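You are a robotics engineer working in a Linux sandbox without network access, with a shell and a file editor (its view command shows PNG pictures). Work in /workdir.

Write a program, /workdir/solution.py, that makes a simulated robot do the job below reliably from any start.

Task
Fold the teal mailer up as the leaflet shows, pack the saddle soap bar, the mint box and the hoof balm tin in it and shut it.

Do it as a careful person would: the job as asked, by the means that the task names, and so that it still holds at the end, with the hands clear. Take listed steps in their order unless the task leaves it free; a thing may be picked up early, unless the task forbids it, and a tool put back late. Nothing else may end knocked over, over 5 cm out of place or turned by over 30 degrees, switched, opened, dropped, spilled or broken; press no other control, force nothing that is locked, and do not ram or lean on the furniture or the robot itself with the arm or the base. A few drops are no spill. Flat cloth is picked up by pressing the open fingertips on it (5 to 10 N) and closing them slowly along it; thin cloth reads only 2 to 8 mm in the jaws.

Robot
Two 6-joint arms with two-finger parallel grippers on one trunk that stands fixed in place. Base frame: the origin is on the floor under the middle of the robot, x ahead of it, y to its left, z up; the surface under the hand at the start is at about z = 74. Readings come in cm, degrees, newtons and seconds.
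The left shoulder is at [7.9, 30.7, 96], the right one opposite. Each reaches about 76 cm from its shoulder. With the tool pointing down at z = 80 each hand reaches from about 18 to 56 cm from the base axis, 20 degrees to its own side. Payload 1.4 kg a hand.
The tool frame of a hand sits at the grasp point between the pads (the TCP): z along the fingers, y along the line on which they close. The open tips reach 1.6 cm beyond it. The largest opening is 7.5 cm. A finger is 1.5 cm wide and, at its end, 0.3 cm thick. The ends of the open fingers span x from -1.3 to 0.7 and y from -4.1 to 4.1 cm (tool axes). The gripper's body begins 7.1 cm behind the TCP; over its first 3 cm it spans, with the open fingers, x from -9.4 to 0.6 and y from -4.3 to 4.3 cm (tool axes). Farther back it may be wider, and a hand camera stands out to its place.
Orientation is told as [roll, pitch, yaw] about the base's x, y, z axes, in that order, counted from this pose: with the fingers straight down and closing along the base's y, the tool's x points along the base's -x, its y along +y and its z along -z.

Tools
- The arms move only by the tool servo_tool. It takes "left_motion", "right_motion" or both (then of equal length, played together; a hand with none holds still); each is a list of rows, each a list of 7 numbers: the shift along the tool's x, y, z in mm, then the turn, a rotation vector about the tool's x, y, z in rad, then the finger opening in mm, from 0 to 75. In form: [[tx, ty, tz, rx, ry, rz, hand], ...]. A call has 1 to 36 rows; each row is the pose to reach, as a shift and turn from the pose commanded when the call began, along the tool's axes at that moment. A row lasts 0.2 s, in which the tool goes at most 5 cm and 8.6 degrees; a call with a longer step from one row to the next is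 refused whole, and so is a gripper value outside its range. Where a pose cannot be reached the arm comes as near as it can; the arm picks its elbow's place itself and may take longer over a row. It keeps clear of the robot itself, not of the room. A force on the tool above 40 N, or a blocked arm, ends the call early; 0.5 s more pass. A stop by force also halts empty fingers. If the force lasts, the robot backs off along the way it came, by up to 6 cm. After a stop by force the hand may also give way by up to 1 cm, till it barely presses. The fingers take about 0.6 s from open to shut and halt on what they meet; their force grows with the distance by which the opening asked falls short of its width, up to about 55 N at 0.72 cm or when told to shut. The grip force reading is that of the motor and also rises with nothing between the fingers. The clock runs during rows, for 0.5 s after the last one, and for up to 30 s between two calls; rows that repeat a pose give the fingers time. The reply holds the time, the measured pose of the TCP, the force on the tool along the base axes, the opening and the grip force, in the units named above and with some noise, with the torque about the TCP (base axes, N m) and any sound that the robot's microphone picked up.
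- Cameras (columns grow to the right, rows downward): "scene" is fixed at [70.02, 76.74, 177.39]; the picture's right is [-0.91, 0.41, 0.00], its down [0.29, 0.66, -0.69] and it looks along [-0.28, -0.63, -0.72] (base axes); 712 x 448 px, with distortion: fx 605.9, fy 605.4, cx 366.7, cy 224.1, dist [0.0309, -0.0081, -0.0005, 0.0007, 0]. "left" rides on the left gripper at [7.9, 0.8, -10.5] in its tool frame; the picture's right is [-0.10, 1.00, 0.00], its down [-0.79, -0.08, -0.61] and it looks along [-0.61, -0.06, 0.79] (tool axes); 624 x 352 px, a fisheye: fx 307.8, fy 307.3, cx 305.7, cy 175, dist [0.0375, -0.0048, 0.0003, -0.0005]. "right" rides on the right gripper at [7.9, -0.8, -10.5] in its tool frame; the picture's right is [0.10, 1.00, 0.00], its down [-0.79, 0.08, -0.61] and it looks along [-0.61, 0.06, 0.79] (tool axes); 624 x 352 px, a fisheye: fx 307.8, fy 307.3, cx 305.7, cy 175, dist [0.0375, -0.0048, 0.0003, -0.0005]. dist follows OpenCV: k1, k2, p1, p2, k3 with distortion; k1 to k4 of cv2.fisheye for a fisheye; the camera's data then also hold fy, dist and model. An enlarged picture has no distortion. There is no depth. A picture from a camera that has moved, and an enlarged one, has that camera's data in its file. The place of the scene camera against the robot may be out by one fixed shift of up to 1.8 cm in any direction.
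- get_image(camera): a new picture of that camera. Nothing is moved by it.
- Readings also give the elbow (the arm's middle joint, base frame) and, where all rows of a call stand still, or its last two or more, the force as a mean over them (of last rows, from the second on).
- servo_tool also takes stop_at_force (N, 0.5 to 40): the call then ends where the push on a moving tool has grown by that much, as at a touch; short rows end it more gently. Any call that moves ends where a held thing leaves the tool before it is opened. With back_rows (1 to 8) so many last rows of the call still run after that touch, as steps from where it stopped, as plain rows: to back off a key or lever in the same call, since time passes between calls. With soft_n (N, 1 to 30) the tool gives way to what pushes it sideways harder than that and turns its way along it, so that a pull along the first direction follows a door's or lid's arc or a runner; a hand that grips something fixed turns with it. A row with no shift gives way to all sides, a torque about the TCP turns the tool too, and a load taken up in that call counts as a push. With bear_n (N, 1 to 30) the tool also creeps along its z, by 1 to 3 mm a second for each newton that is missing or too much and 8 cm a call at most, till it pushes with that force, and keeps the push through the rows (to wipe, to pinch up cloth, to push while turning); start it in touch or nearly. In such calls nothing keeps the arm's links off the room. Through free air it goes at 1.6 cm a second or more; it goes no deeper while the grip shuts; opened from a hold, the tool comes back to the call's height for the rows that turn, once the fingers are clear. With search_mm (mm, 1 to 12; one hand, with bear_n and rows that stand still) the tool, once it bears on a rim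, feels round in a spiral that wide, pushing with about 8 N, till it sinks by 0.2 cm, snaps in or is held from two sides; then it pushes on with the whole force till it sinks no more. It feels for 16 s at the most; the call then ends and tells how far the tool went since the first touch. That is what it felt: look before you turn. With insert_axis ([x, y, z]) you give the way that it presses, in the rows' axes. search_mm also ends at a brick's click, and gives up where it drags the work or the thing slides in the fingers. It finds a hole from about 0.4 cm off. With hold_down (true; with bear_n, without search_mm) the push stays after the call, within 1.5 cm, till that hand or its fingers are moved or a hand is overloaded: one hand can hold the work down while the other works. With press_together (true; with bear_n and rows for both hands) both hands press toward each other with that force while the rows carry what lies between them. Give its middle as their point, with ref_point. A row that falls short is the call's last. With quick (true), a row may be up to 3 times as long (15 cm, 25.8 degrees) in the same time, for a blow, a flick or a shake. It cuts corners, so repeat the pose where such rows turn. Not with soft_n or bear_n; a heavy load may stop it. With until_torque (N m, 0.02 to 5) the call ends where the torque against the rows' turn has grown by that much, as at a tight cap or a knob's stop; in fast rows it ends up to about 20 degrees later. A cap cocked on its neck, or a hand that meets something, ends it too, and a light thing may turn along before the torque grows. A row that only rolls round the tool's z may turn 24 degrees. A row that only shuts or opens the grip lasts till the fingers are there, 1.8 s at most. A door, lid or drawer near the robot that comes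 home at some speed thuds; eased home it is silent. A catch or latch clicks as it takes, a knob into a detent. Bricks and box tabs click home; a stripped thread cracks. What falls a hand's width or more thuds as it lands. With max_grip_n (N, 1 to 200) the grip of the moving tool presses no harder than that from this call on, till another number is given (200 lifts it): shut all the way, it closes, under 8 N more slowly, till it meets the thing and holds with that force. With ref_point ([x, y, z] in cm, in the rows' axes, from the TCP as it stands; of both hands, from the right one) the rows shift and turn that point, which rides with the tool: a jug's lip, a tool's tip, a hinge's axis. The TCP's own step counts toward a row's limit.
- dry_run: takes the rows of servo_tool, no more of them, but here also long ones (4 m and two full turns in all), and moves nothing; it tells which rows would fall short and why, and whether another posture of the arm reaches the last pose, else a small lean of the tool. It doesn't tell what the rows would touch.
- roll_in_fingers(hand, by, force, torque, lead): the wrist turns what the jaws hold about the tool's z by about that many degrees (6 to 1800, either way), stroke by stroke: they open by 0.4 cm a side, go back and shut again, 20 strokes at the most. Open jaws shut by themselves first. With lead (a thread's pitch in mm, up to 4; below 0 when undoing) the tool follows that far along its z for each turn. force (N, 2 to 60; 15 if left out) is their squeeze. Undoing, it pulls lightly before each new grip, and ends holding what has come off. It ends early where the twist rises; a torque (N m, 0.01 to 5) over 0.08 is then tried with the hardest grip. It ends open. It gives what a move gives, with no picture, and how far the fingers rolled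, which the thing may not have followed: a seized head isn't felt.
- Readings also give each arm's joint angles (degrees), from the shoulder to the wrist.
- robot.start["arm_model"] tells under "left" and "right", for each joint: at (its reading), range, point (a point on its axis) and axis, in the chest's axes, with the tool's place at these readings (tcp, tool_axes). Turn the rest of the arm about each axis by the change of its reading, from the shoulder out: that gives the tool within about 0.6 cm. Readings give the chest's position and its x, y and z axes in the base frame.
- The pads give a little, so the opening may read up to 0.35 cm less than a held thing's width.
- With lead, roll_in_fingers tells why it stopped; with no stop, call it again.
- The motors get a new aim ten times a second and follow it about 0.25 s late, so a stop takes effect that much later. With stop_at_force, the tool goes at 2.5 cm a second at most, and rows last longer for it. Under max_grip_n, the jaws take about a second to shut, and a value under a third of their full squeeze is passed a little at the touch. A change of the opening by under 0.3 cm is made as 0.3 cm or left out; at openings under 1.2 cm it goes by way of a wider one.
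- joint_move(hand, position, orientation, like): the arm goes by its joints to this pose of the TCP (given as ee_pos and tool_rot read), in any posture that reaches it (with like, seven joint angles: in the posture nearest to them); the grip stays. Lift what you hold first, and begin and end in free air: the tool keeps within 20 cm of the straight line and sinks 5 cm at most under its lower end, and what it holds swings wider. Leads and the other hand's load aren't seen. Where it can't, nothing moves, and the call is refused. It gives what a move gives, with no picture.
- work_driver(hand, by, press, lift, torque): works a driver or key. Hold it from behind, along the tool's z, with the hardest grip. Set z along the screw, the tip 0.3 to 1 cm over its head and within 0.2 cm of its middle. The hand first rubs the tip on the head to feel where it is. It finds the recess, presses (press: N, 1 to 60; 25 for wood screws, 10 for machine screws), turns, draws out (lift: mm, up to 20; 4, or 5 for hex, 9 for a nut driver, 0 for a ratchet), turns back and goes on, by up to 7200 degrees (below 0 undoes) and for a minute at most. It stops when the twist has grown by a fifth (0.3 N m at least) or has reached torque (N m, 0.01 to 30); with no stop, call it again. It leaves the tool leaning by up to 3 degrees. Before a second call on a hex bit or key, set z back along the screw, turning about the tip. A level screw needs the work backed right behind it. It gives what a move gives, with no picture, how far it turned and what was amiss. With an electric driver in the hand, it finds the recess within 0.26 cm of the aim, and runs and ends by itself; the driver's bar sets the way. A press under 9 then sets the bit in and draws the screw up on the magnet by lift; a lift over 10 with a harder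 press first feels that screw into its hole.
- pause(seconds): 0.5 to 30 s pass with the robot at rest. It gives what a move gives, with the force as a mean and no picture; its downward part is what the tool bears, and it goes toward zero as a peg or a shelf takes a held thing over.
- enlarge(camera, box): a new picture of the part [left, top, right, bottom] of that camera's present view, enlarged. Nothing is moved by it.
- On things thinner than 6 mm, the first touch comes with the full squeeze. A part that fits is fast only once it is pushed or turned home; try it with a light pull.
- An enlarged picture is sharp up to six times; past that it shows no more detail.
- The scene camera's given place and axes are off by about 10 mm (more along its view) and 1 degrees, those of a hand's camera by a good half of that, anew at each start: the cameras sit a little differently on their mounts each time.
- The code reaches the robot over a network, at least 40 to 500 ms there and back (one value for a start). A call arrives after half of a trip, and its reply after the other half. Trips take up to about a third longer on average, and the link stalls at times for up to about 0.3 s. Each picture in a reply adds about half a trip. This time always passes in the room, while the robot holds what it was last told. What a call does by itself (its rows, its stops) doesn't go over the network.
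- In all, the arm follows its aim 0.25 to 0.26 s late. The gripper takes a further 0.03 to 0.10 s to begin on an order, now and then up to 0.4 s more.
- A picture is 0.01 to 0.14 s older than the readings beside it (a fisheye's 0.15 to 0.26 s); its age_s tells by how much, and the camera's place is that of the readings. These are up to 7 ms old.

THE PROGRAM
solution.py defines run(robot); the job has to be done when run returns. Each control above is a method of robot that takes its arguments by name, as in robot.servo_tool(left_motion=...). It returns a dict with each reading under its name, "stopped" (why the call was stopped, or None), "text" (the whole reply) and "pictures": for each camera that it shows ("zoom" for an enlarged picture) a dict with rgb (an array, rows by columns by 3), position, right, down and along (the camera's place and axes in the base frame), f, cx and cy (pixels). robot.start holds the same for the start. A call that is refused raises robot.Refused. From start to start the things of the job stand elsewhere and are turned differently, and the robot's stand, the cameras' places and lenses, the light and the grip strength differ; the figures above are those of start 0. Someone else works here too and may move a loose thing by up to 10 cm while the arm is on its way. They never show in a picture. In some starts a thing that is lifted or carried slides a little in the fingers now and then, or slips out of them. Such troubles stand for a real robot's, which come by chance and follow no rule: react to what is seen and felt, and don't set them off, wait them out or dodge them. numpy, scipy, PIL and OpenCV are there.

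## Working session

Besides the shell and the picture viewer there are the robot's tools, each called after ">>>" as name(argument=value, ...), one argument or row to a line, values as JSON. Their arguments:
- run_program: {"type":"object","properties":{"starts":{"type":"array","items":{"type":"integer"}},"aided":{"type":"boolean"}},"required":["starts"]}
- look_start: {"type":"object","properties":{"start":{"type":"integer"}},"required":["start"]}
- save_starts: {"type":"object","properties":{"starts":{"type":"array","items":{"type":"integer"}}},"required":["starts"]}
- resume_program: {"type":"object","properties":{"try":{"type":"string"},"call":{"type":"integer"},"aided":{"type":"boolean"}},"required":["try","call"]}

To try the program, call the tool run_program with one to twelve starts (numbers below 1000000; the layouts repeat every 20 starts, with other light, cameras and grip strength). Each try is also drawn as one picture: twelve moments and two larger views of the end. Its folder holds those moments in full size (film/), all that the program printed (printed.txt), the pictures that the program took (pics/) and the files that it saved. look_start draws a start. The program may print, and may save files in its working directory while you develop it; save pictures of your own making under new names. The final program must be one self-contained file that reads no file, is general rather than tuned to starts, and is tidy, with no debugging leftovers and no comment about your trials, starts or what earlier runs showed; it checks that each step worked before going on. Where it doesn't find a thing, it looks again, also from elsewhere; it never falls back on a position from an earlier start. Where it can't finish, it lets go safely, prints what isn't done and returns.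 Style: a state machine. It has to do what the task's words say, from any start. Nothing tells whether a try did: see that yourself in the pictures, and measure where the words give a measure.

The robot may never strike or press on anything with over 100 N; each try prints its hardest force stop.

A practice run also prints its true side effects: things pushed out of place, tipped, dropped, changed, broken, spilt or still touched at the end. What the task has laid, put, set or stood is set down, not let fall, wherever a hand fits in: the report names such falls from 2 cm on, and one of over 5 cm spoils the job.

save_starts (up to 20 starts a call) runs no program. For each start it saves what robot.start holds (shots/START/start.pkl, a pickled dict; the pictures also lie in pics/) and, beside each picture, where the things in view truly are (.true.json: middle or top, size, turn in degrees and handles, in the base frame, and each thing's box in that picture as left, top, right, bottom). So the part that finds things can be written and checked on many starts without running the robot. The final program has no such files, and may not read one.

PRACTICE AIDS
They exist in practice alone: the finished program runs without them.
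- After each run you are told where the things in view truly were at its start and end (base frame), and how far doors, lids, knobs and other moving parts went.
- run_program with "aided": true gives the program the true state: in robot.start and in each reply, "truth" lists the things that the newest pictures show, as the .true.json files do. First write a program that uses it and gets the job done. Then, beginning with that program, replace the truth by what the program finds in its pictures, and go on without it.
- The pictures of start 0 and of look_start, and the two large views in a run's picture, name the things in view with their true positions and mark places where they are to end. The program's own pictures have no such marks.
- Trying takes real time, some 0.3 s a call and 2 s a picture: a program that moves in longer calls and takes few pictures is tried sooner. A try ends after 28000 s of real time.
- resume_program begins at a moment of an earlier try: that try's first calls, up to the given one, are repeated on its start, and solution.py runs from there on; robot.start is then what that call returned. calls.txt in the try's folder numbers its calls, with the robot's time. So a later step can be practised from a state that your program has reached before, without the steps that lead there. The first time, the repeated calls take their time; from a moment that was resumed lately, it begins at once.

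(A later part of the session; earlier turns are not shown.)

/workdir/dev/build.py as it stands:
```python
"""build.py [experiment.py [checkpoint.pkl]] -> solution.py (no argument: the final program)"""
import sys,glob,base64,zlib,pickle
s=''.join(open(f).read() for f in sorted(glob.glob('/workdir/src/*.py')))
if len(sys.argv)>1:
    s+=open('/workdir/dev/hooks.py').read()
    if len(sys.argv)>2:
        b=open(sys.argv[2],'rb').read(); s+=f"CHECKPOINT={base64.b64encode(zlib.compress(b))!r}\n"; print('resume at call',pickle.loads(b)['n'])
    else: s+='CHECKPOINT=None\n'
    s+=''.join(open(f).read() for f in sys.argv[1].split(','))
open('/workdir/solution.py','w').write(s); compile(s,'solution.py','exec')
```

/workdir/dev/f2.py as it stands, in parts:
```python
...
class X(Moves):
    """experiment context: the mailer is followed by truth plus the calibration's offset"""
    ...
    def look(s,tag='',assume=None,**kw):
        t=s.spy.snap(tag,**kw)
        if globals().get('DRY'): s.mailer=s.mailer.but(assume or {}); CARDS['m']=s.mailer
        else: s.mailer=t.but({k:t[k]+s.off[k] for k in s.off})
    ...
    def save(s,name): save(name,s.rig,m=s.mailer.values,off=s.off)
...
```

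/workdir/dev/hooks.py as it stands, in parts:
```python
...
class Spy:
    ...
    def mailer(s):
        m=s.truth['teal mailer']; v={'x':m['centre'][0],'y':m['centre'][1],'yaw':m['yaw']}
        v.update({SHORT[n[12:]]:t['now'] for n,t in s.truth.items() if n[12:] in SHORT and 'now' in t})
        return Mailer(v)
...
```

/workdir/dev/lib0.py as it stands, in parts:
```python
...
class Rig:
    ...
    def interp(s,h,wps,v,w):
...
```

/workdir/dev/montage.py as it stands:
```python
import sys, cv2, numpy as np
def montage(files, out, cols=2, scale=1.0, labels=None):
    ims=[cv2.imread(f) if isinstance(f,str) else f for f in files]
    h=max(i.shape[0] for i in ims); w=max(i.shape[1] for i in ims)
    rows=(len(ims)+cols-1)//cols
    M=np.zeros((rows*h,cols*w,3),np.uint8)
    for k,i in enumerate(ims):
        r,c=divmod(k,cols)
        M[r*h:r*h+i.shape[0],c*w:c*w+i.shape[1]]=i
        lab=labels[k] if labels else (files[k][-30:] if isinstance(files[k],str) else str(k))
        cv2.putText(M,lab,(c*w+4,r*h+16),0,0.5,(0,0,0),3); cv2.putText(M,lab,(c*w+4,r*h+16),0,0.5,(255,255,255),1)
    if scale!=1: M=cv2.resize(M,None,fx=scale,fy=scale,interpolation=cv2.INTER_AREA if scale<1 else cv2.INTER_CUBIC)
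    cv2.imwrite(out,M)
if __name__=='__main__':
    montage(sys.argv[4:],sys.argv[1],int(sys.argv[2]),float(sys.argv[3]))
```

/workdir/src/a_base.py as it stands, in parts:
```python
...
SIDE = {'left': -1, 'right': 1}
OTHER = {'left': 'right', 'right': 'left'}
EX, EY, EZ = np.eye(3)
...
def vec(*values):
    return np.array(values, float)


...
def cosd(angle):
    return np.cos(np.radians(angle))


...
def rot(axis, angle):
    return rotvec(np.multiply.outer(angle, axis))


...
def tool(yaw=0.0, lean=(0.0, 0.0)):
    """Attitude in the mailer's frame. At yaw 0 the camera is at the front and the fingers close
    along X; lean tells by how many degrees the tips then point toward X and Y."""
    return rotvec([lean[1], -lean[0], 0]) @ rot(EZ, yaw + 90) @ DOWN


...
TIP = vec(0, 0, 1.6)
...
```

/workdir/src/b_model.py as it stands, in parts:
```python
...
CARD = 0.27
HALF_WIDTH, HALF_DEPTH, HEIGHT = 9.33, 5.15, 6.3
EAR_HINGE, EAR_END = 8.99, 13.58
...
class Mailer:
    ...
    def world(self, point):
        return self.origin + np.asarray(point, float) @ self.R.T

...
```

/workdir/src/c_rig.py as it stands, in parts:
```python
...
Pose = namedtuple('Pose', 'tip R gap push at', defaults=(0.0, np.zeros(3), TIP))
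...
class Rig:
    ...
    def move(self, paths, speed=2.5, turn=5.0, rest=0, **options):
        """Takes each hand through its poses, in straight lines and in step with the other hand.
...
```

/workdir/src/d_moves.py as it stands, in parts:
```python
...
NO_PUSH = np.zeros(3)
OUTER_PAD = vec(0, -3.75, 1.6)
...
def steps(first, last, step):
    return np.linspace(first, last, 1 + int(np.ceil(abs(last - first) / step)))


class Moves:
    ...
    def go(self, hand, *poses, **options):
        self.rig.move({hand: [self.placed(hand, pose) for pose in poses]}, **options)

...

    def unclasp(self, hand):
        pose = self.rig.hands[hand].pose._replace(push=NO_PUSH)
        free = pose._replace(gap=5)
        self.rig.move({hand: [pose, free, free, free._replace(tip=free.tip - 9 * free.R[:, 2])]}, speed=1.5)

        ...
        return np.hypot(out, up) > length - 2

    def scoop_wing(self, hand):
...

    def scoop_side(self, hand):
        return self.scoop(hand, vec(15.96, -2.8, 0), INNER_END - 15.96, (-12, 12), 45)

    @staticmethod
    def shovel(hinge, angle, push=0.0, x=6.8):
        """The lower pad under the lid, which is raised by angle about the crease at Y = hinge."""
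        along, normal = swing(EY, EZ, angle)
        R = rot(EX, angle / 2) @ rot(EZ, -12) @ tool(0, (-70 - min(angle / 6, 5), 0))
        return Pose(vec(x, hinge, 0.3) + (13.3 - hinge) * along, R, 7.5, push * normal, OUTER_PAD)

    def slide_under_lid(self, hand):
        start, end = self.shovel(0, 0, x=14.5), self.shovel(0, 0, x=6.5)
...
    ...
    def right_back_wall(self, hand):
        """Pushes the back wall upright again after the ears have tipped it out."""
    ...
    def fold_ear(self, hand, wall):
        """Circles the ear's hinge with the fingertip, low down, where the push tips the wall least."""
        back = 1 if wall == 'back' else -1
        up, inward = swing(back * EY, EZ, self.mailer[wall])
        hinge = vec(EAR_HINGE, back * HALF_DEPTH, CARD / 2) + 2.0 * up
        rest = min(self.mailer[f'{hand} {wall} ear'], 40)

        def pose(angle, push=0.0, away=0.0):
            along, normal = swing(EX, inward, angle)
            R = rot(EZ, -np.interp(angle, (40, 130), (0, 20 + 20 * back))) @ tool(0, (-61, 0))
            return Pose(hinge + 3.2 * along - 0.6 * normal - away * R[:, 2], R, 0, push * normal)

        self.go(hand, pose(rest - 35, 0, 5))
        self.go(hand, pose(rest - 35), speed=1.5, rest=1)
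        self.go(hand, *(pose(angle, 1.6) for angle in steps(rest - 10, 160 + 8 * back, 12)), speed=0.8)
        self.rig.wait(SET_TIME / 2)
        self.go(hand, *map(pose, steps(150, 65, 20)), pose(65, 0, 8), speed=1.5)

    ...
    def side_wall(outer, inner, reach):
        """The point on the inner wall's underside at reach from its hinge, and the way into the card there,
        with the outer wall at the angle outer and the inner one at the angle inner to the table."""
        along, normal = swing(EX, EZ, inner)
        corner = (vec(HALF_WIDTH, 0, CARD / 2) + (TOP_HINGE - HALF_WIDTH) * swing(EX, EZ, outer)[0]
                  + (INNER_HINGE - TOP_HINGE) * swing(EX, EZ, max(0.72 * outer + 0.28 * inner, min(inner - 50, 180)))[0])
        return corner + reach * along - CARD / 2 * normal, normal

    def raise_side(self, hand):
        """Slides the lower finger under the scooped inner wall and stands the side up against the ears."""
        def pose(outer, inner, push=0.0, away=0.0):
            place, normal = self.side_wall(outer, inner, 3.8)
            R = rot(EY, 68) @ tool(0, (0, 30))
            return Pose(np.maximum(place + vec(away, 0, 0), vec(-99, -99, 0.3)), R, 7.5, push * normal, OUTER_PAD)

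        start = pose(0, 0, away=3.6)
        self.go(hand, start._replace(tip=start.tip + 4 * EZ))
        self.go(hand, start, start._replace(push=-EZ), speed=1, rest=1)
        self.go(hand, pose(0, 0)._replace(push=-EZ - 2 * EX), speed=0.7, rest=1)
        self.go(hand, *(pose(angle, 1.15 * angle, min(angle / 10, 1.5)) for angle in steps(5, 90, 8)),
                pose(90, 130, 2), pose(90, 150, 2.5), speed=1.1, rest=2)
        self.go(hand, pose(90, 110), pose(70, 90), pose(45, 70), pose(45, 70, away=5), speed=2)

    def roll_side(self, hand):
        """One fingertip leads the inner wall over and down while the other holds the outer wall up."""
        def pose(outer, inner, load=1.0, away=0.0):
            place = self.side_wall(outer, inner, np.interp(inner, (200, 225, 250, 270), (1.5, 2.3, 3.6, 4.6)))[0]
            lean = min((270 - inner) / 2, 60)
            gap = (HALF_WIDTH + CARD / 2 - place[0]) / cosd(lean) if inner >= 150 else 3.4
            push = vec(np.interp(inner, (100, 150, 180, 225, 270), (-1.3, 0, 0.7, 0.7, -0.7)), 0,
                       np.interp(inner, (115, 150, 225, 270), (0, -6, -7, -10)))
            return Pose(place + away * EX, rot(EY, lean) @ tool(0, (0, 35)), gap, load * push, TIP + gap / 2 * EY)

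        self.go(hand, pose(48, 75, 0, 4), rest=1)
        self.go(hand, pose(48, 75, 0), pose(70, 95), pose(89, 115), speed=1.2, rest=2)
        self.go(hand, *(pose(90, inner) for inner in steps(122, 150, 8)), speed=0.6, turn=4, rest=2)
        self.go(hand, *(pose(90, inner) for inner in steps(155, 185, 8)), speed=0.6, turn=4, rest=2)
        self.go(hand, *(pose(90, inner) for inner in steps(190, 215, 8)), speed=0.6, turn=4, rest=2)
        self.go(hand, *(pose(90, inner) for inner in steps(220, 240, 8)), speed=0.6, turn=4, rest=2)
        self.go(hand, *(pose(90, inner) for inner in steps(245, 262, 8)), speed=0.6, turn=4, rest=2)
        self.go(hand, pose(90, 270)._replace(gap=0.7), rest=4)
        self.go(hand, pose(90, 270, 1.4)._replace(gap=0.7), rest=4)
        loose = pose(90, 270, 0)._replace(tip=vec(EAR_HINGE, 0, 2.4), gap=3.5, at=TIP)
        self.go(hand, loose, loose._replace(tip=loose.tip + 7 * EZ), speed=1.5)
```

View /workdir/view/a.png

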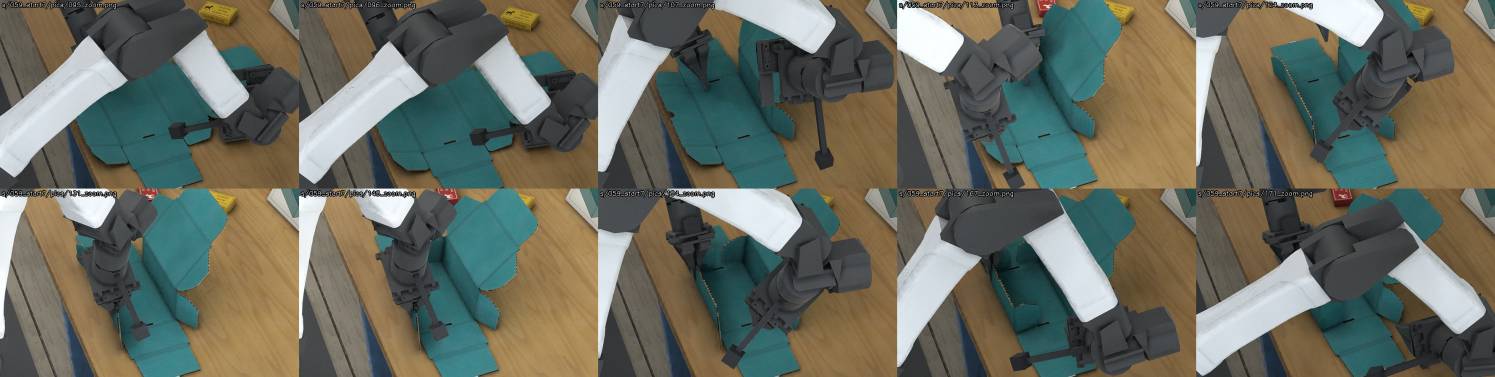

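```bash
cd /workdir
python3 - <<'E'
s=open('src/d_moves.py').read()
s=s.replace('''        self.go(hand, pose(rest - 35, 0, 5))
        self.go(hand, pose(rest - 35), speed=1.5, rest=1)
        self.go(hand, *(pose(angle, 1.6) for angle in steps(rest - 10, 160 + 8 * back, 12)), speed=0.8)
''','''        behind = pose(rest - 35)
        behind = behind._replace(tip=behind.tip + min(rest, 0) / 25 * inward)
        self.go(hand, behind._replace(tip=behind.tip - 7 * behind.R[:, 2]))
        self.go(hand, behind, speed=1.5, rest=1)
        self.go(hand, *(pose(angle, 1.6) for angle in steps(rest - 10, 160 + 8 * back, 12)), speed=0.8)
''')
a=s.index('    def scoop_side'); b=s.index('    @staticmethod\n    def shovel')
s=s[:a]+s[b:]
s=s.replace('''    def unclasp(self, hand):''','''    def tilt(self, hand, angle=5):
        """Rolls the clasped mailer toward this hand, so that its far side flap lifts; gives the pose before."""
        before, turn = self.rig.hands[hand].pose, rot(self.mailer.R[:, 1], SIDE[hand] * angle)
        pivot = self.mailer.world(SIDE[hand] * HALF_WIDTH * EX)
        self.rig.move({hand: [before._replace(push=NO_PUSH), Pose(pivot + turn @ (before.tip - pivot), turn @ before.R)]},
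                      turn=2, rest=1)
        return before

    def unclasp(self, hand):''')
a=s.index('    def raise_side')
s=s[:a]+'''    def raise_side(self, hand):
        """Slides the lower finger under the side flap while the other hand tilts the mailer, and stands it up."""
        def pose(outer, inner, push=0.0, away=0.0):
            place, normal = self.side_wall(outer, inner, 2.5)
            R = rot(EY, 68) @ tool(0, (0, 20))
            return Pose(np.maximum(place + vec(away, 0, 0), vec(-99, -99, 0.5)), R, 7.5, push * normal, OUTER_PAD)

        start = pose(0, 0, away=5)
        self.go(hand, start._replace(tip=start.tip + 4 * EZ))
        self.go(hand, start, speed=1.2)
        level = self.tilt(OTHER[hand])
        self.go(hand, pose(0, 0), speed=1, rest=1)
        self.rig.move({OTHER[hand]: [level._replace(push=NO_PUSH), level]})
        self.go(hand, *(pose(angle, 1.1 * angle, min(angle / 10, 1.2)) for angle in steps(5, 90, 8)), speed=1.1, rest=2)
        self.go(hand, pose(90, 120, 1.5), speed=1.1, rest=2)
        self.go(hand, pose(90, 100), pose(70, 80), pose(45, 55), pose(45, 55, away=5), speed=2)

    def roll_side(self, hand):
        """One fingertip leads the inner wall over and down while the other holds the outer wall up."""
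        def pose(outer, inner, load=1.0, away=0.0):
            place = self.side_wall(outer, inner, np.interp(inner, (215, 240, 255, 270), (1.5, 2.3, 3.6, 4.6)))[0]
            lean = min((270 - inner) / 2, 60)
            gap = (HALF_WIDTH + CARD / 2 - place[0]) / cosd(lean) if inner >= 150 else 3.4
            push = vec(np.interp(inner, (100, 150, 180, 225, 270), (-1.3, 0, 0.7, 0.7, -0.7)), 0,
                       np.interp(inner, (115, 150, 225, 270), (0, -6, -6, -4)))
            return Pose(place + away * EX, rot(EY, lean) @ tool(0, (0, 20)), gap, load * push, TIP + gap / 2 * EY)

        self.go(hand, pose(48, 60, 0, 4), rest=1)
        self.go(hand, pose(48, 60, 0), pose(70, 85), pose(89, 110), speed=1.2, rest=2)
        for first, last in ((118, 150), (155, 180), (185, 205), (210, 230), (235, 250), (255, 262), (266, 270)):
            self.go(hand, *(pose(90, inner) for inner in steps(first, last, 8)), speed=0.6, turn=4, rest=2)
        self.go(hand, pose(90, 270, 3)._replace(gap=0.9), rest=4)
        loose = pose(90, 270, 0)._replace(tip=vec(EAR_HINGE, 0, 2.4), gap=3.5, at=TIP)
        self.go(hand, loose, loose._replace(tip=loose.tip + 7 * EZ), speed=1.5)
'''
open('src/d_moves.py','w').write(s)
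E
cat > dev/g31.py <<'E'
@logged
def run(robot):
    x=X(robot); tr=dict(at=(5,3,4),half=15); x.look()
    x.fold_ear('right','front'); x.fold_ear('right','back'); x.look('right ears',{'right back ear':95,'right front ear':95},**tr); x.right_back_wall('right'); x.look('upright',{'back':88},**tr); x.save('ears')
    x.trace=tr; x.raise_side('right'); x.look('',{'right outer':47,'right top':5,'right inner':5},**tr); x.save('raised'); x.trace=dict(at=(7,0,4),half=9)
    x.roll_side('right'); x.look('',{'right outer':90,'right top':90,'right inner':90},**tr); x.save('rolled')
E
python3 dev/build.py dev/f2.py,dev/g31.py runs/059_start7/ck_left_ears.pkl; CARDS='lid,tuck,right wing,left wing' python3 dev/dry.py
```

```text
resume at call 120
time 82
ok
```

```bash
cd /workdir && ls && ls dev src && cat dev/g31.py && cat dev/f2.py && cat dev/last.sh
```

```text
dev
pics
runs
shots
solution.py
src
start0
view
dev:
body.py
build.py
dry.py
e1.py
e2.py
e3.py
e4.py
e5.py
e6.py
e7.py
e8.py
e9.py
f1.py
f2.py
g1.py
g10.py
g11.py
g12.py
g13.py
g14.py
g15.py
g16.py
g17.py
g18.py
g19.py
g2.py
g20.py
g21.py
g22.py
g23.py
g24.py
g25.py
g26.py
g27.py
g28.py
g29.py
g3.py
g30.py
g31.py
g4.py
g5.py
g6.py
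g7.py
g8.py
g9.py
hooks.py
k1.py
kin0.py
lab.py
last.sh
lib0.py
montage.py
reach.py
rect.py
rig1.py
rig2.py
vis0.py
x0.py
x1.py

src:
a_base.py
b_model.py
c_rig.py
d_moves.py
@logged
def run(robot):
    x=X(robot); tr=dict(at=(5,3,4),half=15); x.look()
    x.fold_ear('right','front'); x.fold_ear('right','back'); x.look('right ears',{'right back ear':95,'right front ear':95},**tr); x.right_back_wall('right'); x.look('upright',{'back':88},**tr); x.save('ears')
    x.trace=tr; x.raise_side('right'); x.look('',{'right outer':47,'right top':5,'right inner':5},**tr); x.save('raised'); x.trace=dict(at=(7,0,4),half=9)
    x.roll_side('right'); x.look('',{'right outer':90,'right top':90,'right inner':90},**tr); x.save('rolled')
def standby(): return Pose(vec(25,-6,18),tool(),0.)
class X(Moves):
    """experiment context: the mailer is followed by truth plus the calibration's offset"""
    def __init__(s,robot):
        rig,more=restore(robot); super().__init__(rig,Mailer(more['m'])); s.spy=rig.robot; t=s.spy.mailer(); s.trace=None
        s.off=more.get('off') or {k:s.mailer[k]-t[k] for k in ('x','y','yaw')}
    def look(s,tag='',assume=None,**kw):
        t=s.spy.snap(tag,**kw)
        if globals().get('DRY'): s.mailer=s.mailer.but(assume or {}); CARDS['m']=s.mailer
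        else: s.mailer=t.but({k:t[k]+s.off[k] for k in s.off})
    def go(s,hand,*poses,**o):
        super().go(hand,*poses,**o)
        if s.trace is not None and (np.abs(poses[-1].push).max()>0 or s.trace.get('all')):
            s.spy.snap(f'{hand[0]}{s.where(hand).round(1)} e{(s.where(hand)-poses[-1].tip).round(1)} g{s.rig.at(hand).gap:.2f}/{s.rig.reply.get(hand+"_finger_force",0):.0f}',**{k:v for k,v in s.trace.items() if k not in('all','tip')})
            if s.trace.get('tip'): tipzoom(s,hand,s.trace['tip']); print('#tip')
    def save(s,name): save(name,s.rig,m=s.mailer.values,off=s.off)
def tipzoom(x,h,half=30):
    a=x.rig.hands[h]; p=a.seat[1].T@(a.pose.at-a.seat[0]); off=np.hypot(*p[:2]); u,v=vec(306,175)+308*p[:2]/off*np.arctan2(off,p[2])
    x.spy.enlarge(camera=h,box=[int(u-half*1.5),int(v-half),int(u+half*1.5),int(v+half)])
def wrench(x,h,about=None):
    a=x.rig.hands[h]; q=read_joints(x.rig.reply,h); qa=inverse(a.side,a.aim.tip,a.aim.R)[0]; d=qa-q+DROOP; tq=STIFFNESS*(d-a.lead); c=forward(a.side,q)
    p=c.tcp+c.R@TIP if about is None else x.mailer.world(about)
    J=np.c_[np.cross(c.axes,p-c.origins)/100,c.axes]; w=np.linalg.solve(J,tq)
    return f"F{(w[:3]@x.mailer.R).round(1)} M{(100*w[3:]@x.mailer.R).round(0)}"
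#!/bin/bash
# last.sh [cols scale]: the newest run's log and a montage of its zooms
d=$(ls -d /workdir/runs/* | tail -1); echo $d; cat $d/log.txt
n=$(grep -c '^#' $d/log.txt); python3 /workdir/dev/montage.py /workdir/view/a.png ${1:-3} ${2:-0.62} $(ls $d/pics/*_zoom.png | tail -${3:-$n})
```

```bash
cd /workdir && cat src/d_moves.py
```

```text
# ---------------------------------------------------------------- strokes

NO_PUSH = np.zeros(3)
OUTER_PAD = vec(0, -3.75, 1.6)
STRADDLE = tool(90, (-30, 0))
SET_TIME = 7        # s for which a crease is held bent, so that it springs back less


def swing(out, up, angle):
    """A flap's direction and its normal, once it is turned by angle from out toward up."""
    return cosd(angle) * out + sind(angle) * up, cosd(angle) * up - sind(angle) * out


def steps(first, last, step):
    return np.linspace(first, last, 1 + int(np.ceil(abs(last - first) / step)))


class Moves:
    """The strokes that fold the card. Their poses are told in the mailer's frame as for the right hand,
    by the place of the tool's point that does the work, and are mirrored for the left hand."""

    def __init__(self, rig, mailer):
        self.rig, self.mailer = rig, mailer

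    def placed(self, hand, pose, mailer=None):
        mailer, side = mailer or self.mailer, SIDE[hand]
        mirror, at = vec(side, 1, 1), pose.at * vec(1, side, 1)
        R = mailer.R @ (mirror[:, None] * pose.R * vec(1, side, 1))
        return Pose(mailer.world(mirror * pose.tip) - R @ (at - TIP), R, pose.gap, mailer.R @ (mirror * pose.push), at)

    def go(self, hand, *poses, **options):
        self.rig.move({hand: [self.placed(hand, pose) for pose in poses]}, **options)

    def where(self, hand):
        pose = self.rig.at(hand)
        return self.mailer.local(pose.tip + pose.R @ (self.rig.hands[hand].pose.at - TIP)) * vec(SIDE[hand], 1, 1)

    def shut(self, hand):
        """Shuts the jaws where they are and gives the width that they hold."""
        self.rig.move({hand: [self.rig.hands[hand].pose._replace(gap=0)]}, speed=4, rest=3)
        return self.rig.at(hand).gap

    def hold(self, hand, x, y, force=22, above=5, lean=(-38, 0), brace=0.0):
        """Presses the fingertips on card that lies flat; brace is the share that pushes toward the other hand."""
        def pose(z, push=0):
            return Pose(vec(x, y, z), tool(90, lean), 0, -push * vec(brace, 0, 1))

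        self.go(hand, pose(above))
        self.go(hand, pose(1.2), pose(0.4), pose(0.4, force), speed=1.2, rest=1)

    def clasp(self, hand, x=5.0, wall=90, force=18):
        """Pinches the front wall, which holds it at that angle, and presses the mailer down by it."""
        R = rot(EX, 90 - wall) @ STRADDLE

        def pose(away, gap, push=0):
            place = vec(x, -HALF_DEPTH, 0) + 1.8 * swing(-EY, EZ, wall)[0]
            return Pose(place - away * R[:, 2], R, gap, -push * EZ)

        self.go(hand, pose(9, 5.5))
        self.go(hand, pose(0, 5.5), pose(0, 2), speed=1.2)
        self.shut(hand)
        self.go(hand, pose(0, 0, force), rest=1)

    def tilt(self, hand, angle=5):
        """Rolls the clasped mailer toward this hand, so that its far side flap lifts; gives the pose before."""
        before, turn = self.rig.hands[hand].pose, rot(self.mailer.R[:, 1], SIDE[hand] * angle)
        pivot = self.mailer.world(SIDE[hand] * HALF_WIDTH * EX)
        self.rig.move({hand: [before._replace(push=NO_PUSH), Pose(pivot + turn @ (before.tip - pivot), turn @ before.R)]},
                      turn=2, rest=1)
        return before

    def unclasp(self, hand):
        pose = self.rig.hands[hand].pose._replace(push=NO_PUSH)
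        free = pose._replace(gap=5)
        self.rig.move({hand: [pose, free, free, free._replace(tip=free.tip - 9 * free.R[:, 2])]}, speed=1.5)

    def let_go(self, hand, rise=5):
        pose = self.rig.hands[hand].pose._replace(push=NO_PUSH)
        self.rig.move({hand: [pose, pose._replace(tip=pose.tip + rise * EZ)]})

    def drag(self, spot, R, gap, goal):
        """Slides the mailer to goal under both hands' fingertips."""
        def poses(z, push=0, mailer=None):
            return {hand: self.placed(hand, Pose(vec(*spot, z), R, gap, -push * EZ), mailer) for hand in HANDS}

        def run(*stages, **options):
            self.rig.move({hand: [stage[hand] for stage in stages] for hand in HANDS}, **options)

        run(poses(5), rest=1)
        run(poses(1.2), poses(CARD), poses(CARD, 5), speed=1, rest=1)
        start, end = poses(CARD, 5), poses(CARD, 5, goal)
        pull = {hand: 2.5 * unit(end[hand].tip - start[hand].tip) for hand in HANDS}
        run(*({hand: stage[hand]._replace(push=stage[hand].push + pull[hand]) for hand in HANDS}
              for stage in (start, end)), poses(CARD, 3, goal), speed=0.7, turn=2, rest=2)
        self.mailer = goal
        run(poses(CARD), poses(5), speed=1.5)

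    def scoop(self, hand, hinge, length, lean, peak, press=10):
        """Presses a pad against a flat flap's cut edge and carries that edge up along its arc."""
        def pose(place, push=NO_PUSH):
            return Pose(place, tool(0, lean), 3.5, push, TIP - 1.75 * EY)

        def arc(angle):
            push = -press * swing(EX, EZ, angle / 2)[0] + min(angle / 6, 1.5) * EZ
            return pose(hinge + length * swing(EX, EZ, angle)[0], push)

        landing = hinge + (length + 0.7) * EX
        self.go(hand, pose(landing + 3 * EZ))
        self.go(hand, pose(landing + EZ), pose(landing + 0.2 * EZ), pose(landing + 0.2 * EZ, -3 * EZ),
                speed=0.6, rest=2)
        hinge = hinge + self.where(hand)[2] * EZ
        self.go(hand, pose(arc(0).tip, -2 * EX - 3 * EZ), pose(arc(0).tip, -press * EX - 3 * EZ), arc(0), speed=0.3)
        for angle in steps(16, peak + 26, 5):
            self.go(hand, arc(angle), speed=0.3, rest=1)
            out, _, up = self.where(hand) - hinge
            if up > length * sind(peak) or np.hypot(out, up) < length - 2:
                break
        self.go(hand, pose(arc(peak).tip), pose(landing + 0.7 * EX + up * EZ), speed=1)
        return np.hypot(out, up) > length - 2

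    def scoop_wing(self, hand):
        return self.scoop(hand, vec(WING_HINGE, 17.2, 0), WING_END - WING_HINGE, (-10, 15), 24)

    @staticmethod
    def shovel(hinge, angle, push=0.0, x=6.8):
        """The lower pad under the lid, which is raised by angle about the crease at Y = hinge."""
        along, normal = swing(EY, EZ, angle)
        R = rot(EX, angle / 2) @ rot(EZ, -12) @ tool(0, (-70 - min(angle / 6, 5), 0))
        return Pose(vec(x, hinge, 0.3) + (13.3 - hinge) * along, R, 7.5, push * normal, OUTER_PAD)

    def slide_under_lid(self, hand):
        start, end = self.shovel(0, 0, x=14.5), self.shovel(0, 0, x=6.5)
        self.go(hand, Pose(vec(18, 13, 6), tool(0, (-35, 15)), 7.5), start._replace(tip=start.tip + vec(1, 0, 4)))
        self.go(hand, start, start._replace(push=-EZ), speed=1, rest=1)
        self.go(hand, end._replace(push=-EZ - 2 * EX), speed=0.7, rest=1)

    def tip_base(self, hand):
        """With the front wall held down, raises all the rest and so breaks the front crease."""
        self.go(hand, *(self.shovel(-HALF_DEPTH, angle, min(angle / 4, 2)) for angle in steps(0, 56, 4)),
                speed=1.4, rest=2)
        self.go(hand, *(self.shovel(-HALF_DEPTH, angle) for angle in steps(56, 0, 7)), speed=2.4)

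    def raise_back_wall(self, hand):
        self.go(hand, *(self.shovel(HALF_DEPTH, angle, min(angle / 2, 3.5)) for angle in steps(0, 76, 5)),
                speed=0.8, rest=2)

    def bend_back_wall(self, hand, press=15):
        """Takes the raised lid in the jaws and carries it forward and down, upright as it is. That sets the
        back wall upright and leaves the lid leaning back, out of the way."""
        def pose(wall, lid, gap, push=NO_PUSH, away=0.0):
            R = rot(EX, lid - 90) @ tool(90, (-64, 0))
            foot, up = vec(6.8, HALF_DEPTH, CARD / 2), swing(EY, EZ, wall)[0]
            tip = foot + HEIGHT * up + 3.7 * swing(EY, EZ, lid)[0] + max(gap - CARD, 0) / 2 * R[:, 1] - away * R[:, 2]
            return Pose(foot + 4 * up, R, gap, push, TIP + R.T @ (foot + 4 * up - tip))

        def carry(wall, force):
            return pose(wall, 75, 0, force * swing(EY, EZ, wall + 15)[1])

        self.go(hand, pose(82, 82, 7.5, -EY), pose(82, 82, 2, -EY), speed=1.2, rest=1)
        self.shut(hand)
        self.go(hand, *(carry(wall, 7) for wall in steps(95, 140, 7)), carry(148, press), speed=0.5, rest=1)
        self.rig.wait(SET_TIME)
        self.go(hand, *(carry(wall, 0) for wall in steps(145, 100, 15)), speed=1)
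        self.go(hand, pose(100, 75, 1)._replace(gap=7.5), rest=1)
        self.go(hand, pose(100, 82, 1, away=9)._replace(gap=7.5), speed=2)

    def right_back_wall(self, hand):
        """Pushes the back wall upright again after the ears have tipped it out."""
        def pose(angle, push=0.0, away=0.0):
            along, normal = swing(EY, EZ, angle)
            place = vec(7.5 + away, HALF_DEPTH, CARD / 2) + 4 * along - 0.8 * normal
            return Pose(place, tool(0, (-70, 0)), 0, push * normal)

        start = self.mailer['back'] - 15
        self.go(hand, pose(start, 0, 9), pose(start))
        self.go(hand, pose(85, 1), pose(99, 2), speed=0.8, rest=2)
        self.go(hand, pose(70), pose(70, 0, 9), speed=1.5)

    def bend_front_wall(self, hand, press=12):
        """Takes the raised edge on the finger's side, then bends the wall over with the tip till it has set."""
        hinge, rest = vec(3, -HALF_DEPTH, CARD / 2), min(self.mailer['front'], 70)

        def pose(angle, push=5.2):
            along, normal = swing(-EY, EZ, angle)
            if angle < 80:
                place, push = hinge + (FRONT_END - HALF_DEPTH) * along - vec(0, 0.65, 2), 0.6 * push * EY
            else:
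                place = hinge + 4.6 * along - np.interp(angle, (100, 150), (0.5, 0.25)) * normal
                push = push * swing(-EY, EZ, angle - 10)[1]
            return Pose(np.maximum(place, vec(-99, -99, 0.3)), tool(90, (-38, 8)), 0, push)

        first, last = pose(rest, 0), pose(72, 0)
        self.go(hand, first._replace(tip=first.tip + vec(0, -1.2, 3)), first._replace(tip=first.tip - 1.2 * EY),
                speed=1.2, rest=1)
        self.go(hand, first, *map(pose, steps(rest, 140, 6)), speed=0.7, rest=2)
        self.go(hand, pose(149, press), speed=0.7)
        self.rig.wait(SET_TIME)
        self.go(hand, *(pose(angle, 0) for angle in steps(146, 72, 12)), last._replace(tip=last.tip + 6 * EZ),
                speed=1.2)

    def right_front_wall(self, hand):
        """Pushes the front wall upright again after the ears have tipped it out."""
        def pose(angle, push=0.0, away=0.0):
            along, normal = swing(-EY, EZ, angle)
            place = vec(7.8 + away, -HALF_DEPTH, CARD / 2) + 4 * along - 1.1 * normal
            return Pose(place, tool(0, (-61, 0)), 0, push * normal)

        start = self.mailer['front'] - 15
        self.go(hand, pose(start, 0, 6), pose(start))
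        self.go(hand, pose(80, 0.5), pose(100, 2), speed=0.8, rest=2)
        self.go(hand, pose(70), pose(70, 0, 9), speed=1.5)

    def fold_ear(self, hand, wall):
        """Circles the ear's hinge with the fingertip, low down, where the push tips the wall least."""
        back = 1 if wall == 'back' else -1
        up, inward = swing(back * EY, EZ, self.mailer[wall])
        hinge = vec(EAR_HINGE, back * HALF_DEPTH, CARD / 2) + 2.0 * up
        rest = min(self.mailer[f'{hand} {wall} ear'], 40)

        def pose(angle, push=0.0, away=0.0):
            along, normal = swing(EX, inward, angle)
            R = rot(EZ, -np.interp(angle, (40, 130), (0, 20 + 20 * back))) @ tool(0, (-61, 0))
            return Pose(hinge + 3.2 * along - 0.6 * normal - away * R[:, 2], R, 0, push * normal)

        behind = pose(rest - 35)
        behind = behind._replace(tip=behind.tip + min(rest, 0) / 25 * inward)
        self.go(hand, behind._replace(tip=behind.tip - 7 * behind.R[:, 2]))
        self.go(hand, behind, speed=1.5, rest=1)
        self.go(hand, *(pose(angle, 1.6) for angle in steps(rest - 10, 160 + 8 * back, 12)), speed=0.8)
        self.rig.wait(SET_TIME / 2)
        self.go(hand, *map(pose, steps(150, 65, 20)), pose(65, 0, 8), speed=1.5)

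    @staticmethod
    def side_wall(outer, inner, reach):
        """The point on the inner wall's underside at reach from its hinge, and the way into the card there,
        with the outer wall at the angle outer and the inner one at the angle inner to the table."""
        along, normal = swing(EX, EZ, inner)
        corner = (vec(HALF_WIDTH, 0, CARD / 2) + (TOP_HINGE - HALF_WIDTH) * swing(EX, EZ, outer)[0]
                  + (INNER_HINGE - TOP_HINGE) * swing(EX, EZ, max(0.72 * outer + 0.28 * inner, min(inner - 50, 180)))[0])
        return corner + reach * along - CARD / 2 * normal, normal

    def raise_side(self, hand):
        """Slides the lower finger under the side flap while the other hand tilts the mailer, and stands it up."""
        def pose(outer, inner, push=0.0, away=0.0):
            place, normal = self.side_wall(outer, inner, 2.5)
            R = rot(EY, 68) @ tool(0, (0, 20))
            return Pose(np.maximum(place + vec(away, 0, 0), vec(-99, -99, 0.5)), R, 7.5, push * normal, OUTER_PAD)

        start = pose(0, 0, away=5)
        self.go(hand, start._replace(tip=start.tip + 4 * EZ))
        self.go(hand, start, speed=1.2)
        level = self.tilt(OTHER[hand])
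        self.go(hand, pose(0, 0), speed=1, rest=1)
        self.rig.move({OTHER[hand]: [level._replace(push=NO_PUSH), level]})
        self.go(hand, *(pose(angle, 1.1 * angle, min(angle / 10, 1.2)) for angle in steps(5, 90, 8)), speed=1.1, rest=2)
        self.go(hand, pose(90, 120, 1.5), speed=1.1, rest=2)
        self.go(hand, pose(90, 100), pose(70, 80), pose(45, 55), pose(45, 55, away=5), speed=2)

    def roll_side(self, hand):
        """One fingertip leads the inner wall over and down while the other holds the outer wall up."""
        def pose(outer, inner, load=1.0, away=0.0):
            place = self.side_wall(outer, inner, np.interp(inner, (215, 240, 255, 270), (1.5, 2.3, 3.6, 4.6)))[0]
            lean = min((270 - inner) / 2, 60)
            gap = (HALF_WIDTH + CARD / 2 - place[0]) / cosd(lean) if inner >= 150 else 3.4
            push = vec(np.interp(inner, (100, 150, 180, 225, 270), (-1.3, 0, 0.7, 0.7, -0.7)), 0,
                       np.interp(inner, (115, 150, 225, 270), (0, -6, -6, -4)))
            return Pose(place + away * EX, rot(EY, lean) @ tool(0, (0, 20)), gap, load * push, TIP + gap / 2 * EY)

        self.go(hand, pose(48, 60, 0, 4), rest=1)
        self.go(hand, pose(48, 60, 0), pose(70, 85), pose(89, 110), speed=1.2, rest=2)
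        for first, last in ((118, 150), (155, 180), (185, 205), (210, 230), (235, 250), (255, 262), (266, 270)):
            self.go(hand, *(pose(90, inner) for inner in steps(first, last, 8)), speed=0.6, turn=4, rest=2)
        self.go(hand, pose(90, 270, 3)._replace(gap=0.9), rest=4)
        loose = pose(90, 270, 0)._replace(tip=vec(EAR_HINGE, 0, 2.4), gap=3.5, at=TIP)
        self.go(hand, loose, loose._replace(tip=loose.tip + 7 * EZ), speed=1.5)
```

>>> resume_program(
  try="059_start7",
  call=120,
  aided=true,
)

```text
start 7: the program ran to its end; ended at 384 s after 49 calls; force stops 0; side effects: prize box front is still touched; picture: runs/060_start7/film.png
truly, at the start (base frame, cm): teal mailer middle [38.3, -1.0, 74.1], turned -90.0 degrees; saddle soap bar middle [64.7, 21.2, 74.9], turned -48.0 degrees; teal mailer inside top [38.7, -1.0, 74.3], turned -90.0 degrees; mint box middle [52.5, 30.1, 74.8], turned 78.0 degrees; hoof balm tin middle [36.5, -51.7, 74.9], turned 162.0 degrees; teal mailer right front ear middle [30.0, -12.2, 74.1], turned to -0.0 degrees (shut 90.0, open 0.0); teal mailer right outer wall middle [38.2, -13.5, 74.1], turned to -0.0 degrees (shut 90.0, open 0.0); teal mailer right wall top middle [38.2, -17.0, 74.1], turned to -0.0 degrees (shut 90.0, open 0.0); teal mailer left front ear middle [30.2, 10.3, 74.1], turned to -0.0 degrees (shut 90.0, open 0.0); teal mailer front wall middle [30.0, -1.0, 74.1], turned to 0.0 degrees (shut 90.0, open 0.0); teal mailer right inner wall middle [38.2, -20.4, 74.1], turned to -0.0 degrees (shut 90.0, open 0.0); teal mailer left outer wall middle [38.3, 11.5, 74.1], turned to -0.0 degrees (shut 90.0, open 0.0); teal mailer left wall top middle [38.3, 15.0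, 74.1], turned to -0.0 degrees (shut 90.0, open 0.0); teal mailer left inner wall middle [38.4, 18.4, 74.1], turned to -0.0 degrees (shut 90.0, open 0.0); teal mailer right back ear middle [46.4, -12.3, 74.1], turned to 0.0 degrees (shut 90.0, open 0.0); teal mailer left back ear middle [46.5, 10.2, 74.1], turned to 0.0 degrees (shut 90.0, open 0.0)
truly, at the end (base frame, cm): teal mailer middle [38.5, -0.5, 74.2], turned -91.0 degrees; saddle soap bar middle [64.7, 21.2, 74.9], turned -48.0 degrees; teal mailer inside top [38.9, -0.6, 74.3], turned -91.0 degrees; mint box middle [52.5, 30.1, 74.8], turned 78.0 degrees; hoof balm tin middle [36.5, -51.7, 74.9], turned 162.0 degrees; teal mailer left front ear middle [35.8, 8.6, 77.2], turned to 89.3 degrees (shut 90.0, open 0.0); teal mailer right inner wall middle [38.2, -11.0, 81.4], turned to 36.7 degrees (shut 90.0, open 0.0); teal mailer front wall middle [33.3, -0.4, 77.3], turned to 90.0 degrees (shut 90.0, open 0.0); teal mailer right wall top middle [38.1, -13.7, 79.4], turned to 58.2 degrees (shut 90.0, open 0.0); teal mailer right front ear middle [35.3, -9.5, 77.2], turned to 89.2 degrees (shut 90.0, open 0.0); teal mailer right back ear middle [41.3, -9.6, 77.3], turned to 89.0 degrees (shut 90.0, open 0.0); teal mailer left back ear middle [41.8, 8.2, 77.3], turned to 95.1 degrees (shut 90.0, open 0.0); teal mailer left outer wall middle [38.8, 12.0, 74.2], turned to 0.7 degrees (shut 90.0, open 0.0); teal mailer right outer wall middle [38.2, -11.8, 76.6], turned to 51.4 degrees (shut 90.0, open 0.0); teal mailer right lid wing middle [46.9, -11.2, 84.3], turned to 11.9 degrees (shut 90.0, open 0.0); teal mailer left wall top middle [38.9, 15.4, 74.2], turned to 0.2 degrees (shut 90.0, open 0.0)
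truly, parts that move: teal mailer right front ear turns from 90 (shut) to 0 (open) degrees: -0 at the start, -29.8 to 168.2 on the way, 89.2 at the end; teal mailer right outer wall turns from 90 (shut) to 0 (open) degrees: -0 at the start, -0 to 90.6 on the way, 51.4 at the end; teal mailer right wall top turns from 90 (shut) to 0 (open) degrees: -0 at the start, -0 to 98.7 on the way, 58.2 at the end; teal mailer left front ear turns from 90 (shut) to 0 (open) degrees: -0 at the start, -29.8 to 162.8 on the way, 89.3 at the end; teal mailer front wall turns from 90 (shut) to 0 (open) degrees: 0 at the start, 0 to 147.5 on the way, 90 at the end; teal mailer right inner wall turns from 90 (shut) to 0 (open) degrees: -0 at the start, -0 to 66.5 on the way, 36.7 at the end; teal mailer left outer wall turns from 90 (shut) to 0 (open) degrees: -0 at the start, -0 to 4.7 on the way, 0.7 at the end; teal mailer left wall top turns from 90 (shut) to 0 (open) degrees: -0 at the start, -0 to 0.2 on the way, 0.2 at the end
```

```bash
cd /workdir && dev/last.sh 5 0.42
```

```text
/workdir/runs/060_start7
#121 t289  M(38.8,-0.6,-91) tilt0 front=89 back=78 lid~-38 lfe=89 lbe=95 rfe=-14 rbe~-33 rw~12 ? lid,tuck
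#132 t324 right ears M(38.8,-0.6,-91) tilt0 front=89 back=65 lid~-38 lfe=89 lbe=95 rfe=98 rbe=90 rw~12 ? lid,tuck
#136 t332 upright M(38.8,-0.6,-91) tilt0 front=90 back=88 lid~-38 lfe=89 lbe=95 rfe~98 rbe=90 rw=12 ? lid,tuck
saved ears call 136
#143 t349 r[ 9.  -0.1  9.5] e[-0.  -0.1 -0.1] g7.50/0 M(38.5,-0.5,-92) tilt0 front=90 back~88 lid~-38 lfe=89 lbe=95 lo=1 rfe=98 rbe=90 rw=12 ro=90 rt=7 ri=5 ? back,lid,tuck
#145 t351 r[ 8.3 -0.1  9.2] e[ 0.2 -0.1 -0.2] g7.50/0 M(38.5,-0.5,-92) tilt0 front=90 back~88 lid~-38 lfe=89 lbe=95 lo=1 rfe=98 rbe=94 rw=12 ro=91 rt=16 ri=11 ? back,lid,tuck
#147 t354  M(38.5,-0.5,-92) tilt0 front=90 back=86 lid~-38 lfe=89 lbe=95 lo=1 rfe~98 rbe=90 rw=12 ro=47 rt=3 ri=1 ? lid,tuck
saved raised call 147
#150 t359 r[9.1 0.1 8.7] e[0.1 0.1 0.2] g3.39/0 M(38.5,-0.5,-92) tilt0 front=90 back~86 lid~-38 lfe=89 lbe=95 lo=1 rfe=98 rbe=90 rw=12 ro=90 rt=11 ri=7 ? back,lid,tuck
#152 t362 r[8.2 0.2 7.6] e[ 0.3  0.2 -0.4] g3.18/2 M(38.5,-0.5,-92) tilt0 front=90 back~86 lid~-38 lfe=89 lbe=95 lo=1 rfe=98 rbe=94 rw=12 ro=91 rt=43 ri=11 ? back,lid,tuck
#154 t364 r[ 7.9 -0.   6.4] e[ 0.5 -0.  -0.7] g2.88/1 M(38.5,-0.5,-92) tilt0 front=90 back~86 lid~-38 lfe=89 lbe=95 lo=1 rfe=98 rbe=90 rw=12 ro=88 rt=89 ri=9 ? back,lid,tuck
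#156 t367 r[ 7.8 -0.1  5.9] e[ 0.5 -0.1 -0.3] g2.58/1 M(38.5,-0.5,-92) tilt0 front=90 back~86 lid~-38 lfe=89 lbe=95 lo=1 rfe=98 rbe=90 rw=12 ro=89 rt=98 ri=11 ? back,lid,tuck
   ! 157 stopped in row 6 (right hand): the held thing left the tool; the commanded pose is now the measured one ['stopped in row 6 (right hand): the held thing left the tool; the commanded pose is now the measured one']
#159 t371 r[ 7.4 -0.1  4.8] e[ 0.2 -0.1 -0.2] g2.31/2 M(38.5,-0.5,-92) tilt0 front=90 back=86 lid~-38 lfe=89 lbe=95 lo=1 rfe=94 rbe=91 rw=12 ro=90 rt=99 ri=46 ? lid,tuck
#161 t373 r[ 7.5 -0.1  3.6] e[ 0.  -0.1  0.1] g1.98/4 M(38.5,-0.5,-92) tilt0 front=90 back=86 lid~-38 lfe=89 lbe=95 lo=1 rfe=93 rbe=91 rw=12 ro=90 rt=99 ri=61 ? lid,tuck
#163 t375 r[ 7.7 -0.2  3.4] e[-0.3 -0.2  0.9] g1.92/28 M(38.5,-0.5,-92) tilt0 front=90 back=86 lid~-38 lfe=89 lbe=95 lo=1 rfe=92 rbe=90 rw=12 ro=90 rt=99 ri=62 ? lid,tuck
#165 t377 r[ 8.  -0.1  3.2] e[-0.6 -0.1  1.4] g1.89/51 M(38.5,-0.5,-92) tilt0 front=90 back=86 lid~-38 lfe=89 lbe=95 lo=1 rfe=91 rbe=89 rw=12 ro=89 rt=98 ri=63 ? lid,tuck
#167 t380 r[ 8.  -0.2  3.2] e[-0.5 -0.2  1.3] g1.83/51 M(38.5,-0.5,-92) tilt0 front=90 back=86 lid~-38 lfe=89 lbe=95 lo=1 rfe=89 rbe=89 rw=12 ro=89 rt=96 ri=66 ? lid,tuck
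#169 t383  M(38.5,-0.5,-91) tilt0 front=90 back~86 lid~-38 lfe=89 lbe=95 lo=1 rfe=89 rbe=89 rw=12 ro=51 rt=58 ri=37 ? back,lid,tuck
saved rolled call 169
```

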